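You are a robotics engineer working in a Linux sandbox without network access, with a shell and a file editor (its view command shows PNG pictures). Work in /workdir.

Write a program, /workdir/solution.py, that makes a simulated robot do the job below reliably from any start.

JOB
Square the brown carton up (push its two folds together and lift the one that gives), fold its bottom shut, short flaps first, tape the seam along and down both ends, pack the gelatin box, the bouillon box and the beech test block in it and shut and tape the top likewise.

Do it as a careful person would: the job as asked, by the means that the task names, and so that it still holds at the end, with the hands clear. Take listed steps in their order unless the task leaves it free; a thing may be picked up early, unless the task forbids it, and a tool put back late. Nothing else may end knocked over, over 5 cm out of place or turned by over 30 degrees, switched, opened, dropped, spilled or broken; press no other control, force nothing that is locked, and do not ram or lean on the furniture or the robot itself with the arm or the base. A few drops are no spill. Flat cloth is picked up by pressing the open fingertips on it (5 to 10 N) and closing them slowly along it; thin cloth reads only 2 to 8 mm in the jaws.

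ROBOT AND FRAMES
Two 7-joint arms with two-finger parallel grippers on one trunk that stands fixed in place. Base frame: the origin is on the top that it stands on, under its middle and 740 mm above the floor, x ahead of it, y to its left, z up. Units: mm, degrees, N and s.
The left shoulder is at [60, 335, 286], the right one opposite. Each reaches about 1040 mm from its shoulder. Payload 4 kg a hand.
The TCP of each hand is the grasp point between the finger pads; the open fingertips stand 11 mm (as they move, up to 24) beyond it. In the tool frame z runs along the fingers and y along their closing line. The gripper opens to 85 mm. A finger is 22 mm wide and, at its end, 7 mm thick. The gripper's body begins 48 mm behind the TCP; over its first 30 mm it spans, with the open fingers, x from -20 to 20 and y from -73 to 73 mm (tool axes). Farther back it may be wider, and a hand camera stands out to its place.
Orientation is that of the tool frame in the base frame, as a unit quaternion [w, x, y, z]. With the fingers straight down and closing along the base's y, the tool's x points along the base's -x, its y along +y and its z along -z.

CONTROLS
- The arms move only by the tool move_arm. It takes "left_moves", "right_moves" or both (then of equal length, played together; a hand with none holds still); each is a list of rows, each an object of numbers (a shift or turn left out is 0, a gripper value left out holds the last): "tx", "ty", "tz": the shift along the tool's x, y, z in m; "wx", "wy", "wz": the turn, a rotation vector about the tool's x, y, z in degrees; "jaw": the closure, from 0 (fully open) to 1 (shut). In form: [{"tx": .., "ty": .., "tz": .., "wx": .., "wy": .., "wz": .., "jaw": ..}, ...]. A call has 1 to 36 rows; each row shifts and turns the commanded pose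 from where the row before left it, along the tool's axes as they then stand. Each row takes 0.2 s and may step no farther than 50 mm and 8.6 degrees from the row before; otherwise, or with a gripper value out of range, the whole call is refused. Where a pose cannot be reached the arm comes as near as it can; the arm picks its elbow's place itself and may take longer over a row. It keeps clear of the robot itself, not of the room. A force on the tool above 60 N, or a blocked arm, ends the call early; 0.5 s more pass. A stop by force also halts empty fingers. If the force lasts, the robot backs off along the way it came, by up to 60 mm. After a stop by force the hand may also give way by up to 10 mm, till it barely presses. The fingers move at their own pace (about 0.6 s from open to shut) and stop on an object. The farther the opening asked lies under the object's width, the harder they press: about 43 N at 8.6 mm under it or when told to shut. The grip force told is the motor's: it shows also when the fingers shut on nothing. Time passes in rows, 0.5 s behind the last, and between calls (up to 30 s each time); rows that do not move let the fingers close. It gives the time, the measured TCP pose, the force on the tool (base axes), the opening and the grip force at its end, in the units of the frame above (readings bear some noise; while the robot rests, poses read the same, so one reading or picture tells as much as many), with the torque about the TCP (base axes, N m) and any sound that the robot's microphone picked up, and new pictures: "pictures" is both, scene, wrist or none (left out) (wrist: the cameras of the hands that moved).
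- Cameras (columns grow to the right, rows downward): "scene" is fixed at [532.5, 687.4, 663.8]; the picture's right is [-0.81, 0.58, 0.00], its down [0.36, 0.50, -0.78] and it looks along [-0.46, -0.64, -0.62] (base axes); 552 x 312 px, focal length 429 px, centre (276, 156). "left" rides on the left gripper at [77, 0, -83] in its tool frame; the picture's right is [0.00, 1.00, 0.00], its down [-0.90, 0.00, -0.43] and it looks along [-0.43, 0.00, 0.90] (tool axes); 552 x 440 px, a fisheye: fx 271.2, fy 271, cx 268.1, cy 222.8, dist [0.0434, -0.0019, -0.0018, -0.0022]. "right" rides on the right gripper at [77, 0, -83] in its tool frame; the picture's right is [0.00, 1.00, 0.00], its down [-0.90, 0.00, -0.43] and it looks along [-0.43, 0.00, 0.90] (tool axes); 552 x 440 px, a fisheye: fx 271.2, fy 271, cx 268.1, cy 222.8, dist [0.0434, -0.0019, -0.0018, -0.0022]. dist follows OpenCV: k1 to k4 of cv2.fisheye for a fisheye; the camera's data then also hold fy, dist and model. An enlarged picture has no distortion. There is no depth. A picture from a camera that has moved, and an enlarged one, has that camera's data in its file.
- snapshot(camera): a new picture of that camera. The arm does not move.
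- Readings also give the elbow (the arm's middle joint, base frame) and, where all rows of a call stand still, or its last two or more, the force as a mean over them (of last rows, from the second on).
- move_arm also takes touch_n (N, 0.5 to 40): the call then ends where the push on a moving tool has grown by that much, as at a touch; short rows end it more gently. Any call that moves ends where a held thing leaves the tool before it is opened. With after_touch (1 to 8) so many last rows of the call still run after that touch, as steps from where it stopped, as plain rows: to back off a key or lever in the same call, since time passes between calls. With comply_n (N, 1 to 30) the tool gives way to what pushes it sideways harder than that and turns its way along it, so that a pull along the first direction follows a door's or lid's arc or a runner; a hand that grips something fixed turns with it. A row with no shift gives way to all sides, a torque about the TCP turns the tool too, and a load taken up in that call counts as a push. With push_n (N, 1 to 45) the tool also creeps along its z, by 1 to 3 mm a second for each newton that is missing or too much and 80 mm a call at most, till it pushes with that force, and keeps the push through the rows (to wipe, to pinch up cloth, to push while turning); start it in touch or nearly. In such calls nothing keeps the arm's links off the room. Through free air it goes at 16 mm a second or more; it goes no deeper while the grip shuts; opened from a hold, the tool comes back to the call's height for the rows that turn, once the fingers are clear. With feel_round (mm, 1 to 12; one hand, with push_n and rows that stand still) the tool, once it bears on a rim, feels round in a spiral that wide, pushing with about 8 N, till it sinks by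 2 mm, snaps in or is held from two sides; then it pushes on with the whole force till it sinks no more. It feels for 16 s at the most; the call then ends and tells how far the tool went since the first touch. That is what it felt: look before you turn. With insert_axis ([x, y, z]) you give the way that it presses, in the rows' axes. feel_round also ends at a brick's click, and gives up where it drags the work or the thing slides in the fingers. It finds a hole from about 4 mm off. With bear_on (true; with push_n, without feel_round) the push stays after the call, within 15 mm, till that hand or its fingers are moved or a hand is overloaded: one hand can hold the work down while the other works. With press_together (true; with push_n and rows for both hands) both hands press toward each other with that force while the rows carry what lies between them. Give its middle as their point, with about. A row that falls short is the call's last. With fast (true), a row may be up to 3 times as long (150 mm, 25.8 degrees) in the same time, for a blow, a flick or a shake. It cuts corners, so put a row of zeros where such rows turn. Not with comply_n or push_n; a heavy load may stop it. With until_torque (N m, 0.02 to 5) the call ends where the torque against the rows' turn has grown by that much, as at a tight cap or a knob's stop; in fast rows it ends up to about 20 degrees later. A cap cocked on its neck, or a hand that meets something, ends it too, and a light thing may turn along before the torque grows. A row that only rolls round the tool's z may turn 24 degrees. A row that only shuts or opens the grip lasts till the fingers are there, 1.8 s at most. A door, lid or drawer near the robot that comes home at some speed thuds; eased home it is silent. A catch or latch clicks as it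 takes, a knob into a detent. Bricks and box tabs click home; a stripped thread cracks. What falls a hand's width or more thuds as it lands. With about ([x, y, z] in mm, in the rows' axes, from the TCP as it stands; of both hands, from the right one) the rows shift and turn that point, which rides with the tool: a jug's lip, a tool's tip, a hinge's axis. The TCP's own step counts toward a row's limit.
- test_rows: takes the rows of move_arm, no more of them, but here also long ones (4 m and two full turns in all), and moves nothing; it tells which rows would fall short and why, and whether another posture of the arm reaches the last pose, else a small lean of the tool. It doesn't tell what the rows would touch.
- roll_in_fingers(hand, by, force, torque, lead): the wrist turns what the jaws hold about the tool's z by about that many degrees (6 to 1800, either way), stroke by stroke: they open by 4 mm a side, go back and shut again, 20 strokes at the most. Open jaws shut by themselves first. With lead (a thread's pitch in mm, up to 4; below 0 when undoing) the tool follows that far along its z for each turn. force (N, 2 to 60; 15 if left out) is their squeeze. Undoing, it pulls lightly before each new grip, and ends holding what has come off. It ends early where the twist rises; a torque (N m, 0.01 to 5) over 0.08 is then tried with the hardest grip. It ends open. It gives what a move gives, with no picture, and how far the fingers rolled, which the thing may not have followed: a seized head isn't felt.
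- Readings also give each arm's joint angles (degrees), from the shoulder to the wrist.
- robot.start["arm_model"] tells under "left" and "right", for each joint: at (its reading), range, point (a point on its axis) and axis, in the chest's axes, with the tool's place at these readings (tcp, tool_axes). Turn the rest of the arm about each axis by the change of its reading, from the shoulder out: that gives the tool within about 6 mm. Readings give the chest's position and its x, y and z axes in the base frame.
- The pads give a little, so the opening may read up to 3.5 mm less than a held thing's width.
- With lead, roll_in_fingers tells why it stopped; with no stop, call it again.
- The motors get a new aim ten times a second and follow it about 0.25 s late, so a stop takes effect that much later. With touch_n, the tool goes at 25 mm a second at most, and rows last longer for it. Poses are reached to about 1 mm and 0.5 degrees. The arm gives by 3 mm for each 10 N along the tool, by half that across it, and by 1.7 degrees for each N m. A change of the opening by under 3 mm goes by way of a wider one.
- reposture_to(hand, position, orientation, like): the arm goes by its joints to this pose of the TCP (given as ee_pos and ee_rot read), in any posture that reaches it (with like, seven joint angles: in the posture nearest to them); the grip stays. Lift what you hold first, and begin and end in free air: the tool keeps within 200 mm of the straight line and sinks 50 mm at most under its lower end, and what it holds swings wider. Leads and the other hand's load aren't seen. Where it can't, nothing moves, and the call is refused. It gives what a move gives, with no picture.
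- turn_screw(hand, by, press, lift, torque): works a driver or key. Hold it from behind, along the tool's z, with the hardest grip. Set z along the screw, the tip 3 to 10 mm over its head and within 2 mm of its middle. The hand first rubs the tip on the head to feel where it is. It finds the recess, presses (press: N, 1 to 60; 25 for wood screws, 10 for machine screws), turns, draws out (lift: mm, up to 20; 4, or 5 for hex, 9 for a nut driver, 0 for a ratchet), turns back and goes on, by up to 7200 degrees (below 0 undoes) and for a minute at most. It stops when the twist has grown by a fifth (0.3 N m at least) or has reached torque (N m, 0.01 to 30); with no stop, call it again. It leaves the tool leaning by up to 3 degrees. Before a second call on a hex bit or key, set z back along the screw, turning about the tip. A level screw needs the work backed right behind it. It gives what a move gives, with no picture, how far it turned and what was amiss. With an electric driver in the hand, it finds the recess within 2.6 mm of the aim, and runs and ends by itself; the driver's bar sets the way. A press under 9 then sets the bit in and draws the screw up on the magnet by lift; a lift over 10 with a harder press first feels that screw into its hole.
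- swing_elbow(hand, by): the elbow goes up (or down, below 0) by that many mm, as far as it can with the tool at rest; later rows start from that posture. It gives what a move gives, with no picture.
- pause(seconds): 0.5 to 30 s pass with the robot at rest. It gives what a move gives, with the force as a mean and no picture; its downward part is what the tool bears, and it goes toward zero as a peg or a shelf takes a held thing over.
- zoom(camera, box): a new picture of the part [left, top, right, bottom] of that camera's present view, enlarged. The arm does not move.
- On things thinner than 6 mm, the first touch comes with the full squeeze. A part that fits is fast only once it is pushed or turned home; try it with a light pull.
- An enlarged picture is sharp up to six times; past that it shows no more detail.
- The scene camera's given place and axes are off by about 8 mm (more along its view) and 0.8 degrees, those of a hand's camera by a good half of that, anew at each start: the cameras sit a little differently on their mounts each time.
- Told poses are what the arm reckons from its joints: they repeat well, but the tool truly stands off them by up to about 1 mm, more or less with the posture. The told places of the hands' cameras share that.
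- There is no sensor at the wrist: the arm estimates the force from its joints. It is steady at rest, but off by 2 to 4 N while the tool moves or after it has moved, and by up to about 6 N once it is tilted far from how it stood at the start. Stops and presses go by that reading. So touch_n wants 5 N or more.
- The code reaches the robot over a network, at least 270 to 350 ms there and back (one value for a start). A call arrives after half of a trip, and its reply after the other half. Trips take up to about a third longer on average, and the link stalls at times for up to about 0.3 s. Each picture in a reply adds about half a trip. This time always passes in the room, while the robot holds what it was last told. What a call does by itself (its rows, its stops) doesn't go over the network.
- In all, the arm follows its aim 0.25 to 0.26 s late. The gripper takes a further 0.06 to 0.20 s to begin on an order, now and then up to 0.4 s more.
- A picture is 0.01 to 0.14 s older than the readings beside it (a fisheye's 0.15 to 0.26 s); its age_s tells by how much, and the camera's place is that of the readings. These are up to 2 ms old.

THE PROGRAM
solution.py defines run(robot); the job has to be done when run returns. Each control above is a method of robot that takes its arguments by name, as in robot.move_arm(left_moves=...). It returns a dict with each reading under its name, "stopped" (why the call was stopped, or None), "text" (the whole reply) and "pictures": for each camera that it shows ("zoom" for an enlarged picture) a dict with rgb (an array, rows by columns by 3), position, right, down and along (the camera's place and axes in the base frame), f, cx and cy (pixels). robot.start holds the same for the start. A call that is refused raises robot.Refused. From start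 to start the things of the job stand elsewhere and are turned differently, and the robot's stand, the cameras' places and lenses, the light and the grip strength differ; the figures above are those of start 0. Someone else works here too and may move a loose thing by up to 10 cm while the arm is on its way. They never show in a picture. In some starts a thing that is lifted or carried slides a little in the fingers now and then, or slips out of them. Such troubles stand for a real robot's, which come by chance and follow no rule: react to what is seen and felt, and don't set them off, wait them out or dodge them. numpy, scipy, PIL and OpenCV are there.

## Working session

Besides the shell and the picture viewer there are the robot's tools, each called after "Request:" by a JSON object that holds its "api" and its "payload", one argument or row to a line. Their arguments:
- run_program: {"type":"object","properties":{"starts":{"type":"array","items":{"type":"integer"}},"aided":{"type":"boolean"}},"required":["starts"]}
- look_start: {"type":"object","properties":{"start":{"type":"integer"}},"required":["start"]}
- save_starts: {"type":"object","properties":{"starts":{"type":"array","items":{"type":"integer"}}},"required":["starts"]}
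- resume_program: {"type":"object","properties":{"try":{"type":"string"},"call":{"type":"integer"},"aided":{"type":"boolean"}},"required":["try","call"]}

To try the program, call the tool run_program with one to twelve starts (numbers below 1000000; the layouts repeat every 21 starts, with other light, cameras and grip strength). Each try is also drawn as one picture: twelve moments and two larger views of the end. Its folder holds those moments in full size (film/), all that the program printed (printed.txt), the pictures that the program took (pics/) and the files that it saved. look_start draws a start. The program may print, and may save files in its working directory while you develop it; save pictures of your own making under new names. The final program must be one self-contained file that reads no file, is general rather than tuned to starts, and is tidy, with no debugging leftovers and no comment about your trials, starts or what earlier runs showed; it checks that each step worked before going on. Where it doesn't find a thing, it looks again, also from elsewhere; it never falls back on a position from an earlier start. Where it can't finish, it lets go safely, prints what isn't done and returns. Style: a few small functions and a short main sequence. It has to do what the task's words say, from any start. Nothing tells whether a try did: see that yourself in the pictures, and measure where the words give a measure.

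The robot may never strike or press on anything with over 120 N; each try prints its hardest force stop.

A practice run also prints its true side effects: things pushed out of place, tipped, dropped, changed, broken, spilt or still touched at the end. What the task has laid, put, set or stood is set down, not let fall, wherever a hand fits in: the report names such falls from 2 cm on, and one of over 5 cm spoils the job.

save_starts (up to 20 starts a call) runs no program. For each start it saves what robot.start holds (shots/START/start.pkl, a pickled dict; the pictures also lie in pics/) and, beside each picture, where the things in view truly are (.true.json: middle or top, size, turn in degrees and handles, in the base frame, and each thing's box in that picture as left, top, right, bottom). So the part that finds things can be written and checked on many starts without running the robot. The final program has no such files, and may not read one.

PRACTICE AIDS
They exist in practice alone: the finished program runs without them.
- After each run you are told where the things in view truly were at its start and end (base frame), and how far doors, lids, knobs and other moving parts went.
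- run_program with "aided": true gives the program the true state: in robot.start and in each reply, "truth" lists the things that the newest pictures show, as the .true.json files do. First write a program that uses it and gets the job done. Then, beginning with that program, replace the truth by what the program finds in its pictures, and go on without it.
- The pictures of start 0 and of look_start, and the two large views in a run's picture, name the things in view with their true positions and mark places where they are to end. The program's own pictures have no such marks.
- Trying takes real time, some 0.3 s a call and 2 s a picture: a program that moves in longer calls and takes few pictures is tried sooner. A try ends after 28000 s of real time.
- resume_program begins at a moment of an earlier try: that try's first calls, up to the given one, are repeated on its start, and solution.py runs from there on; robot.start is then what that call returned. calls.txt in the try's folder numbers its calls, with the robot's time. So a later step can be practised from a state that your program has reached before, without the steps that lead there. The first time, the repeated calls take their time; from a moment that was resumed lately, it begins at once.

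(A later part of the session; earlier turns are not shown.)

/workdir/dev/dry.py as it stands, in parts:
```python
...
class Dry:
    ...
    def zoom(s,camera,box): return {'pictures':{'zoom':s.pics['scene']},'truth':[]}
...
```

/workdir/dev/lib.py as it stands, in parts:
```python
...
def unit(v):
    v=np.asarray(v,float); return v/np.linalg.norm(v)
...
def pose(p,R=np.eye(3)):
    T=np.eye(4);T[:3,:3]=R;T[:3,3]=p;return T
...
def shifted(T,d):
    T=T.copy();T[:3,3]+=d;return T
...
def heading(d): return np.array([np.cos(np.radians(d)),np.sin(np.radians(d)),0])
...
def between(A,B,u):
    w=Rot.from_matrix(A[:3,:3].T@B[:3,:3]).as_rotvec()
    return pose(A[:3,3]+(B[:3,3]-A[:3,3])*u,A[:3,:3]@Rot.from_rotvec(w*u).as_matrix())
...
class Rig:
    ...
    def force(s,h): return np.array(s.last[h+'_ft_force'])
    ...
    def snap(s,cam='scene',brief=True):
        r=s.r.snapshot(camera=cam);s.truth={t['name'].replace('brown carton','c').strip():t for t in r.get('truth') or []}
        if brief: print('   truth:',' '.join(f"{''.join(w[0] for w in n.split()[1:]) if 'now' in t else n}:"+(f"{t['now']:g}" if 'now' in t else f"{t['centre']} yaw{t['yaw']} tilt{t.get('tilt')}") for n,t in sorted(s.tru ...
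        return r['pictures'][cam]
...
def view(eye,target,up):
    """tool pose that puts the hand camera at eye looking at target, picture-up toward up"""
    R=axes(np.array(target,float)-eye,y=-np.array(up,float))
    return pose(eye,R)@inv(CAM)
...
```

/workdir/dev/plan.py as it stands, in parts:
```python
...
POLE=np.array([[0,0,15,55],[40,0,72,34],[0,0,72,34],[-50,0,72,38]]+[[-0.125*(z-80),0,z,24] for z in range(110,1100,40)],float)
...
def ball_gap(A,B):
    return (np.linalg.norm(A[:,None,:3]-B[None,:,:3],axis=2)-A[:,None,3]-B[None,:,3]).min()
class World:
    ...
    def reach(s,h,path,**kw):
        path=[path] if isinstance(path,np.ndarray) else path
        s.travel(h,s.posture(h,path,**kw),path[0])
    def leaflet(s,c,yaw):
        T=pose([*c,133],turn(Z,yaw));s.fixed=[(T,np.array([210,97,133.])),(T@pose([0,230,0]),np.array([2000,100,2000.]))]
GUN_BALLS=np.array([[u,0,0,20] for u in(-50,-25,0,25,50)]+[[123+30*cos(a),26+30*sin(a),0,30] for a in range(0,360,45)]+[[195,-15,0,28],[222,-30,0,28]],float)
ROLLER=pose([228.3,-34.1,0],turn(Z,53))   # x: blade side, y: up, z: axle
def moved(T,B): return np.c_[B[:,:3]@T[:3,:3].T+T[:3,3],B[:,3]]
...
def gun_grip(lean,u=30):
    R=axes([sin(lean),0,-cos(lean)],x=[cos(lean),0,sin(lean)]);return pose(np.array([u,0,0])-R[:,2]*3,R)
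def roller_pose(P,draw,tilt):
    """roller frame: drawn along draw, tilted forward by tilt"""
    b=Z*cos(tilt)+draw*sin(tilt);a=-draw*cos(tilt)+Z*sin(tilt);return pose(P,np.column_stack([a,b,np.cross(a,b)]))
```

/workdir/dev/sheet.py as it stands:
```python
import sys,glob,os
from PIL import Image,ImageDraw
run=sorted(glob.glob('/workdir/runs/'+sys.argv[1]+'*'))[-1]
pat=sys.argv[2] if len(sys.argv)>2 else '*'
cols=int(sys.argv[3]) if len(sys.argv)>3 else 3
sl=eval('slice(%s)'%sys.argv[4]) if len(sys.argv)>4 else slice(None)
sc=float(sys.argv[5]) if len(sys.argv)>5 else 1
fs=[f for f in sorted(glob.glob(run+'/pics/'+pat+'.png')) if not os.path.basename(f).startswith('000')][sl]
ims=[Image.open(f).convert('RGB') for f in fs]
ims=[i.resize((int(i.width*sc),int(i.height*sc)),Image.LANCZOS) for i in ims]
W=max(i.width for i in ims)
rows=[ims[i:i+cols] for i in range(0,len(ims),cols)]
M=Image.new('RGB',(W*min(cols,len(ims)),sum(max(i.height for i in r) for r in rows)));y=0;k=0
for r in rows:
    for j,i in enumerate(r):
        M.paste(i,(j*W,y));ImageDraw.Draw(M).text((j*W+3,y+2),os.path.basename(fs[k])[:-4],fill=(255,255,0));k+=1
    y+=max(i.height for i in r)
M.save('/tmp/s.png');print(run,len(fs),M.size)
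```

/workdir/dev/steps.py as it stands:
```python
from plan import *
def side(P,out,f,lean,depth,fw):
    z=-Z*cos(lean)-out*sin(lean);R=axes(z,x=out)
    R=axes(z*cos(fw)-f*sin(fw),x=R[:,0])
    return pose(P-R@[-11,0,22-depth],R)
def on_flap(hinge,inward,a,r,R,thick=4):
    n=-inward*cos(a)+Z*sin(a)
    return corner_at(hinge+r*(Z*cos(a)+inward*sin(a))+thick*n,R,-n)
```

```bash
cd /workdir && python3 dev/sheet.py 033 '*zoom*' 3 'None' 0.9; ls runs/033*/pics | head -30
```

```text
/workdir/runs/033_start0 6 (1488, 992)
239_left.json
239_left.png
245_right.json
245_right.png
246_zoom.json
246_zoom.png
248_right.json
248_right.png
249_zoom.json
249_zoom.png
251_right.json
251_right.png
252_zoom.json
252_zoom.png
254_right.json
254_right.png
255_zoom.json
255_zoom.png
257_right.json
257_right.png
258_zoom.json
258_zoom.png
260_right.json
260_right.png
261_zoom.json
261_zoom.png
```

View /tmp/s.png

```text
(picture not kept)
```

```bash
cd /workdir && cat > solution.py <<'EOF'
import sys,os
sys.path.insert(0,'/workdir/dev')
from steps import *
def run(robot):
    g=Rig(robot,'032');t0=time.time();W=World(g);W.leaflet([-250,160],90)
    W.fixed.append((pose([0,1260,0]),np.array([2000,500,2000.])))
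    C=np.array([229,-71.5,0.]);Ht=179.5;d=X
    W.loose['c']=(pose(C+90*Z),np.array([115,80,90.]))
    H=gun_grip(45);W.load['left']=moved(inv(H),GUN_BALLS)
    def t(s,z,tilt,F=0*Z):
        P=C+s*d+(Ht+z)*Z;T=roller_pose(P,d,tilt)@inv(ROLLER)@H;u=unit(P-T[:3,3])
        return shifted(T,1.65*F-1.2*u*(u@F))
    def where():
        R=g.at('left')@inv(H)@ROLLER
        print(g.last['left_ft_torque'],'roller',R[:3,3]-C-Ht*Z,np.degrees(np.arcsin(R[:3,1]@d)).round(1));return 'snap' in g.last['text']
    g.go(left=t(126.5,-52,15,-8*d),step=4);cut=where()
    for a in(8,2,-4,-10,-16,-22,-28):
        g.go(left=t(max(126.5,114+13.8*cos(a)-24*sin(a)),-52,a,-7*d),deg=3);cut=where()
        if cut or g.last['left_grip_width']>23.5 or np.linalg.norm(g.force('left'))>16: break
    g.snap('right')
    for s in range(150,290,12):
        g.go(left=t(s,-52,a),step=6)
        if where() or (cut and s>170): break
    P=C+140*X+135*Z
    T=shifted(g.aim['right'],40*Z)
    g.go(right=T,step=5,tag=None);g.go(right=T,jaw=0,tag=None)
    W.reach('right',view(P+[70,-210,50],P+[0,0,40],-Z));p=g.snap('right',False);g.zoom('right',p,P,130)
    print(time.time()-t0)
EOF
python3 dev/dry.py 032:172 | grep -c SHORT
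```

```text
0
```

Request:
{"api": "resume_program", "payload": {
  "try": "032_start0",
  "call": 172,
  "aided": true
}}

```text
start 0: the program ran to its end; ended at 410 s after 13 calls; force stops 0; side effects: loan tape gun is still touched; picture: runs/034_start0/film.png
truly, at the start (base frame, mm): brown carton middle [142.0, 80.0, 2.0], turned 90.0 degrees; gelatin box middle [57.0, -193.0, 15.0], turned -5.0 degrees; brown carton inside top [187.0, 80.0, 79.0], turned 90.0 degrees; bouillon box middle [163.0, -244.0, 16.0], turned 6.0 degrees; beech test block middle [262.0, -197.0, 18.0], turned 138.0 degrees; brown carton front bottom flap middle [231.0, 80.0, 2.0], turned to 0.0 degrees (shut 90.0, open 0.0); brown carton back bottom flap middle [231.0, 230.0, 11.0], turned to 0.0 degrees (shut 90.0, open 0.0); brown carton left bottom flap middle [227.0, 45.0, 8.0], turned to 0.0 degrees (shut 90.0, open 0.0); brown carton right bottom flap middle [227.0, 265.0, 4.0], turned to -0.0 degrees (shut 90.0, open 0.0)
truly, at the end (base frame, mm): brown carton middle [226.0, -148.0, 127.0], turned 1.0 degrees; gelatin box middle [57.0, -193.0, 15.0], turned -5.0 degrees; brown carton inside top [224.0, -72.0, 171.0], turned 1.0 degrees; bouillon box middle [163.0, -244.0, 16.0], turned 6.0 degrees; beech test block middle [262.0, -197.0, 18.0], turned 138.0 degrees; red tape gun middle [451.0, -71.0, 267.0], turned 180.0 degrees; brown carton right wall middle [339.0, -69.0, 127.0], turned to 87.5 degrees (shut 90.0, open 0.0); brown carton right bottom flap middle [301.0, -68.0, 173.0], turned to 90.2 degrees (shut 90.0, open 0.0); brown carton front bottom flap middle [225.0, -110.0, 177.0], turned to 90.3 degrees (shut 90.0, open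 0.0); brown carton right top flap middle [339.0, -69.0, 42.0], turned to -0.0 degrees (shut 90.0, open 0.0); brown carton back bottom flap middle [230.0, -33.0, 177.0], turned to 90.2 degrees (shut 90.0, open 0.0); brown carton front top flap middle [226.0, -148.0, 38.0], turned to 0.9 degrees (shut 90.0, open 0.0); brown carton back wall middle [229.0, 5.0, 127.0], turned to 92.5 degrees (shut 90.0, open 0.0); brown carton left bottom flap middle [154.0, -75.0, 173.0], turned to 90.4 degrees (shut 90.0, open 0.0); brown carton back top flap middle [229.0, 5.0, 38.0], turned to 0.9 degrees (shut 90.0, open 0.0); brown carton left wall middle [116.0, -74.0, 127.0], turned to 87.5 degrees (shut 90.0, open 0.0)
truly, parts that move: brown carton front bottom flap turns from 90 (shut) to 0 (open) degrees: 0 at the start, 0 to 90.3 on the way, 90.3 at the end; brown carton back bottom flap turns from 90 (shut) to 0 (open) degrees: 0 at the start, 0 to 90.3 on the way, 90.2 at the end; brown carton left bottom flap turns from 90 (shut) to 0 (open) degrees: 0 at the start, 0 to 90.4 on the way, 90.4 at the end; brown carton right bottom flap turns from 90 (shut) to 0 (open) degrees: -0 at the start, -0 to 90.2 on the way, 90.2 at the end; brown carton right wall turns from 90 (shut) to 0 (open) degrees: 87.4 at the start, 87.4 to 87.5 on the way, 87.5 at the end; brown carton left wall turns from 90 (shut) to 0 (open) degrees: 87.4 at the start, 87.4 to 87.5 on the way, 87.5 at the end; brown carton back wall turns from 90 (shut) to 0 (open) degrees: 92.6 at the start, 92.5 to 92.6 on the way, 92.5 at the end; brown carton front top flap turns from 90 (shut) to 0 (open) degrees: 0.5 at the start, 0.5 to 0.9 on the way, 0.9 at the end
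go t=392 l p=[487.7 -68.1 282.7] err=[4.1 1.2 0.2],1.7 F=[ 6.5  1.3 -2.5] w=22.1 q=[  14   52   -7   61  -53   94 -122]
[-0.29, -1.24, 0.0] roller [126.2   0.8 -51. ] 13.3
go t=394 l p=[467.8 -68.4 297.1] err=[ 3.4  0.9 -0.2],1.7 F=[ 5.1 -0.5 -4.9] w=22.1 q=[  14   45   -7   69  -52   88 -116]
[-0.18, -1.22, -0.1] roller [125.8  -0.8 -51.4] 6.4
go t=395 l p=[450.3 -68.6 308.6] err=[4.3 0.7 0.3],1.8 F=[ 8.6  0.2 -3.4] w=22.1 q=[  15   39   -7   75  -51   83 -112] heard: snap
[-0.27, -1.16, -0.46] roller [127.2   0.2 -51.1] 0.2
   truth: c:[226.0, -148.0, 126.0] yaw1.0 tilt90 bbf:90.2 fbf:90.3 lbf:90.4 rbf:90.2 btf:1.2 ftf:0.6 rtf:-0 bw:92.5 lw:87.5 rw:87.5
go t=398 l p=[479.  -68.9 304.1] err=[ 0.4  0.5 -0.6],0.5 F=[-1.3  1.  -3.7] w=22.1 q=[  14   44   -6   67  -51   87 -115]
[-0.24, -0.22, 0.06] roller [149.   -0.4 -51.8] 2.4
go t=399 l p=[490.7 -68.6 303.5] err=[ 0.1  0.8 -1.2],0.5 F=[-2.   0.2 -4.2] w=22.1 q=[  14   46   -6   64  -50   88 -116]
[-0.19, -0.28, 0.09] roller [160.7  -0.1 -52.4] 2.4
go t=400 l p=[503.  -68.3 304.3] err=[ 0.4  1.1 -0.4],0.5 F=[-1.9 -0.4 -4.1] w=22.1 q=[  14   48   -6   61  -50   90 -117]
[-0.11, -0.23, -0.01] roller [173.    0.2 -51.6] 2.4
posture right (array([-43.2,  48.6, -46.3, 105. , -26.5,  65.3, -53.6]), 40, 52)
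travel 2 hops 4s t=408 r p=[ 405.  -178.2  213.7] err=[ 0.6 -0.6 -0.2],0.3 F=[ 1.7 -0.5 -1.1] w=85.3 q=[-42  48 -44 105 -28  66 -52]
65.64980864524841
```

```bash
cd /workdir && python3 dev/sheet.py 034 '*' 3 '-2,None' 0.8; tail -14 runs/034*/calls.txt
```

```text
/workdir/runs/034_start0 2 (882, 441)
172 390.7 s move_arm
173 392.4 s move_arm
174 393.9 s move_arm
175 395.1 s move_arm
176 395.4 s snapshot
177 397.6 s move_arm
178 399.0 s move_arm
179 400.2 s move_arm
180 402.7 s move_arm
181 404.3 s move_arm
182 406.5 s reposture_to
183 408.4 s reposture_to
184 408.8 s snapshot
185 409.3 s zoom
```

View /tmp/s.png

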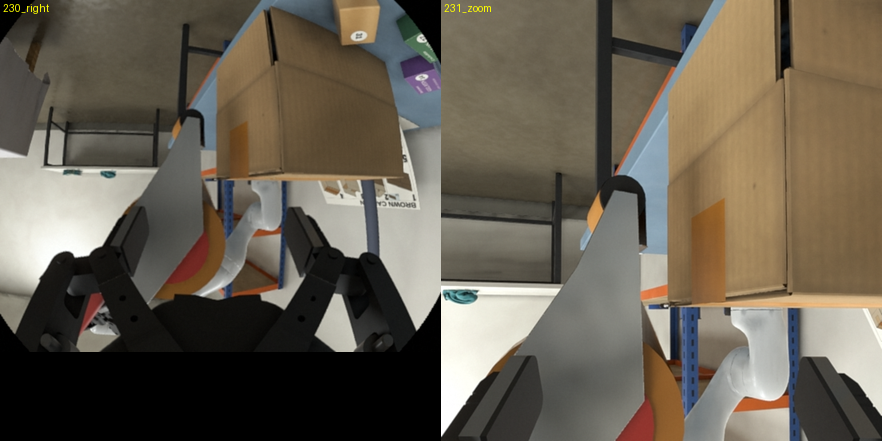

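```bash
cd /workdir && cat > /tmp/feas.py <<'EOF'
import sys,io,contextlib,itertools
sys.path.insert(0,'/workdir/dev')
from steps import *
from dry import Dry
g=Rig(Dry('0'));W=World(g)
def stroke(C,hd,H,Ht):
    d=heading(hd);t=lambda s,z,tilt:roller_pose(C+s*d+(Ht+z)*Z,d,tilt)@inv(ROLLER)@H
    return [t(-140,20,-22),t(-140,-48,-22),t(-114,-48,-22),t(-114,12,-22),t(0,12,-22),t(110,12,-5),t(127,10,10),t(114,-52,10),t(114,-52,-2),t(150,-52,0)]
sh={'left':np.array([60,335,286.]),'right':np.array([60,-335,286.])}
for h,hd in(('left',90),('left',70),('left',0),('left',15),('left',-90),('right',-90)):
  for lam,u in((45,30),(60,30),(68,30),(68,-20)):
    out=[]
    for Cy in(-100,-50,0,50,100,150):
        C=np.array([240,Cy,0.]);H=gun_grip(lam,u);ds=[];ws=[]
        for Ht in(179.5,109):
            p=stroke(C,hd,H,Ht)
            for a,b in zip(p,p[1:]):
                for k in np.linspace(0,1,5):
                    w=(between(a,b,k)@[0,0,-310,1])[:3];ds.append(np.linalg.norm(w-sh[h]));ws.append(w)
        ws=np.array(ws);pole=ball_gap(np.c_[ws,np.full(len(ws),50)],POLE)
        out.append(f'{Cy}:{min(ds):.0f}-{max(ds):.0f} p{pole:.0f} x{ws[:,0].max():.0f}')
    print(h,hd,lam,u,' | '.join(out))
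EOF
python3 /tmp/feas.py; cat dev/topview.py; for s in 2 14; do python3 -c "
import json,glob
seen={}
for f in glob.glob('shots/$s/pics/*.true.json'):
    for t in (lambda j:j if isinstance(j,list) else j.get('things',j))(json.load(open(f))): seen[t['name']]=t
for n,t in seen.items():
    if 'flap' not in n and 'wall' not in n: print($s,n,t.get('centre'),t.get('size'),t.get('yaw'))
"; done
```

```text
left 90 45 30 -100:99-599 p6 x19 | -50:93-558 p3 x19 | 0:111-518 p3 x19 | 50:140-481 p-6 x19 | 100:168-446 p2 x19 | 150:200-414 p35 x19
left 90 60 30 -100:118-615 p73 x84 | -50:128-576 p72 x84 | 0:154-539 p66 x84 | 50:185-505 p64 x84 | 100:214-473 p72 x84 | 150:245-445 p95 x84
left 90 68 30 -100:144-625 p113 x123 | -50:157-588 p113 x123 | 0:183-552 p106 x123 | 50:212-519 p105 x123 | 100:240-488 p113 x123 | 150:270-461 p133 x123
left 90 68 -20 -100:182-648 p119 x123 | -50:201-612 p119 x123 | 0:230-579 p112 x123 | 50:260-549 p113 x123 | 100:288-521 p123 x123 | 150:319-497 p145 x123
left 70 45 30 -100:136-535 p17 x172 | -50:148-497 p-7 x172 | 0:165-461 p-13 x172 | 50:186-427 p14 x172 | 100:217-398 p55 x172 | 150:242-372 p101 x172
left 70 60 30 -100:217-571 p81 x246 | -50:227-534 p63 x246 | 0:239-500 p56 x246 | 50:255-469 p67 x246 | 100:279-441 p93 x246 | 150:285-424 p128 x246
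left 70 68 30 -100:259-592 p122 x287 | -50:267-556 p105 x287 | 0:277-522 p97 x287 | 50:290-492 p103 x287 | 100:311-464 p122 x287 | 150:310-451 p151 x287
left 70 68 -20 -100:293-617 p128 x300 | -50:305-584 p112 x300 | 0:318-553 p108 x300 | 50:334-525 p117 x300 | 100:356-500 p138 x300 | 150:346-499 p167 x300
left 0 45 30 -100:308-664 p181 x651 | -50:276-649 p208 x651 | 0:249-639 p241 x651 | 50:231-632 p278 x651 | 100:222-629 p318 x651 | 150:225-629 p360 x651
left 0 60 30 -100:388-730 p175 x687 | -50:354-712 p191 x687 | 0:323-698 p215 x687 | 50:299-687 p245 x687 | 100:281-679 p279 x687 | 150:271-675 p317 x687
left 0 68 30 -100:429-762 p176 x701 | -50:394-742 p184 x701 | 0:361-726 p201 x701 | 50:334-712 p226 x701 | 100:312-702 p257 x701 | 150:296-696 p291 x701
left 0 68 -20 -100:463-805 p195 x738 | -50:431-786 p202 x738 | 0:402-771 p219 x738 | 50:377-758 p242 x738 | 100:357-749 p271 x738 | 150:344-742 p305 x738
left 15 45 30 -100:310-574 p121 x579 | -50:273-566 p150 x579 | 0:242-562 p186 x579 | 50:217-563 p226 x579 | 100:202-568 p268 x579 | 150:199-578 p312 x579
left 15 60 30 -100:391-645 p133 x631 | -50:354-634 p148 x631 | 0:321-627 p172 x631 | 50:293-623 p203 x631 | 100:272-624 p239 x631 | 150:258-628 p279 x631
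left 15 68 30 -100:433-681 p147 x655 | -50:396-668 p153 x655 | 0:362-658 p169 x655 | 50:332-652 p194 x655 | 100:307-650 p225 x655 | 150:289-652 p260 x655
left 15 68 -20 -100:464-722 p165 x690 | -50:430-711 p171 x690 | 0:399-702 p187 x690 | 50:372-698 p211 x690 | 100:351-696 p241 x690 | 150:336-699 p275 x690
left -90 45 30 -100:578-960 p434 x461 | -50:547-917 p433 x461 | 0:520-874 p435 x461 | 50:496-831 p440 x461 | 100:475-790 p440 x461 | 150:460-750 p439 x461
left -90 60 30 -100:563-976 p377 x397 | -50:530-931 p374 x397 | 0:500-887 p375 x397 | 50:473-843 p381 x397 | 100:451-800 p382 x397 | 150:433-758 p381 x397
left -90 68 30 -100:552-980 p342 x357 | -50:518-934 p338 x357 | 0:487-889 p339 x357 | 50:459-845 p344 x357 | 100:435-801 p345 x357 | 150:416-758 p344 x357
left -90 68 -20 -100:585-1023 p349 x357 | -50:552-977 p344 x357 | 0:521-932 p344 x357 | 50:494-888 p348 x357 | 100:470-844 p351 x357 | 150:451-801 p350 x357
right -90 45 30 -100:433-598 p434 x461 | -50:423-625 p433 x461 | 0:414-654 p435 x461 | 50:410-686 p440 x461 | 100:411-720 p440 x461 | 150:419-755 p439 x461
right -90 60 30 -100:398-580 p377 x397 | -50:383-606 p374 x397 | 0:369-635 p375 x397 | 50:359-667 p381 x397 | 100:356-701 p382 x397 | 150:360-736 p381 x397
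right -90 68 30 -100:377-568 p342 x357 | -50:360-595 p338 x357 | 0:343-624 p339 x357 | 50:330-656 p344 x357 | 100:324-690 p345 x357 | 150:326-725 p344 x357
right -90 68 -20 -100:409-597 p349 x357 | -50:390-621 p344 x357 | 0:371-648 p344 x357 | 50:353-678 p348 x357 | 100:343-710 p351 x357 | 150:339-744 p350 x357
import pickle,json,numpy as np,cv2
from PIL import Image
def proj(p,P):
    d=P-np.array(p['position']); x=d@p['right'];y=d@p['down'];z=d@p['along']
    return np.stack([p['cx']+p['f']*x/z,p['cy']+p['f']*y/z],-1)
tiles=[]
for s in [1,11,2,14,7,9]:
    d=pickle.load(open(f'shots/{s}/start.pkl','rb'));p=d['pictures']['scene']
    sc=3.6
    X,Y=np.meshgrid(np.arange(750,-750,-sc),np.arange(1000,-900,-sc),indexing='ij')
    uv=proj(p,np.stack([X,Y,0*X+5],-1)).astype(np.float32)
    im=cv2.remap(p['rgb'],uv[...,0],uv[...,1],cv2.INTER_LINEAR)
    f=lambda x,y:(int((1000-y)/sc),int((750-x)/sc))
    for g in range(-800,1001,200):
        cv2.line(im,f(g,1000),f(g,-900),(90,90,90),1);cv2.line(im,f(750,g),f(-750,g),(90,90,90),1)
    for c in [(60,330),(60,-330),(0,0)]: cv2.circle(im,f(*c),int(46/sc),(255,0,0),1)
    cv2.putText(im,str(s),(5,20),0,0.7,(255,255,0),2)
    tiles.append(im)
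M=np.vstack([np.hstack(tiles[i:i+3]) for i in range(0,6,3)])
Image.fromarray(M).save('/tmp/top.png')
2 brown carton [164.0, -35.0, 2.0] [220.0, 101.0, 4.0] -85.0
2 gelatin box [317.0, 240.0, 15.0] [85.0, 54.0, 30.0] 72.0
2 brown carton inside None [208.0, 138.0] -85.0
2 bouillon box [62.0, 139.0, 16.0] [75.0, 46.0, 32.0] 95.0
2 beech test block [119.0, 230.0, 18.0] [60.0, 40.0, 35.0] 38.0
2 carton leaflet [514.0, -6.0, 133.0] [420.0, 193.0, 265.0] -89.0
14 gelatin box [201.0, 306.0, 15.0] [85.0, 54.0, 30.0] 56.0
14 brown carton inside None [208.0, 138.0] -97.0
14 bouillon box [180.0, 178.0, 16.0] [75.0, 46.0, 32.0] 1.0
14 beech test block [13.0, 237.0, 18.0] [60.0, 40.0, 35.0] -160.0
14 carton leaflet [484.0, 3.0, 133.0] [420.0, 193.0, 265.0] -98.0
14 blue drive gear [198.0, 765.0, 12.0] [77.0, 77.0, 24.0] -70.0
```

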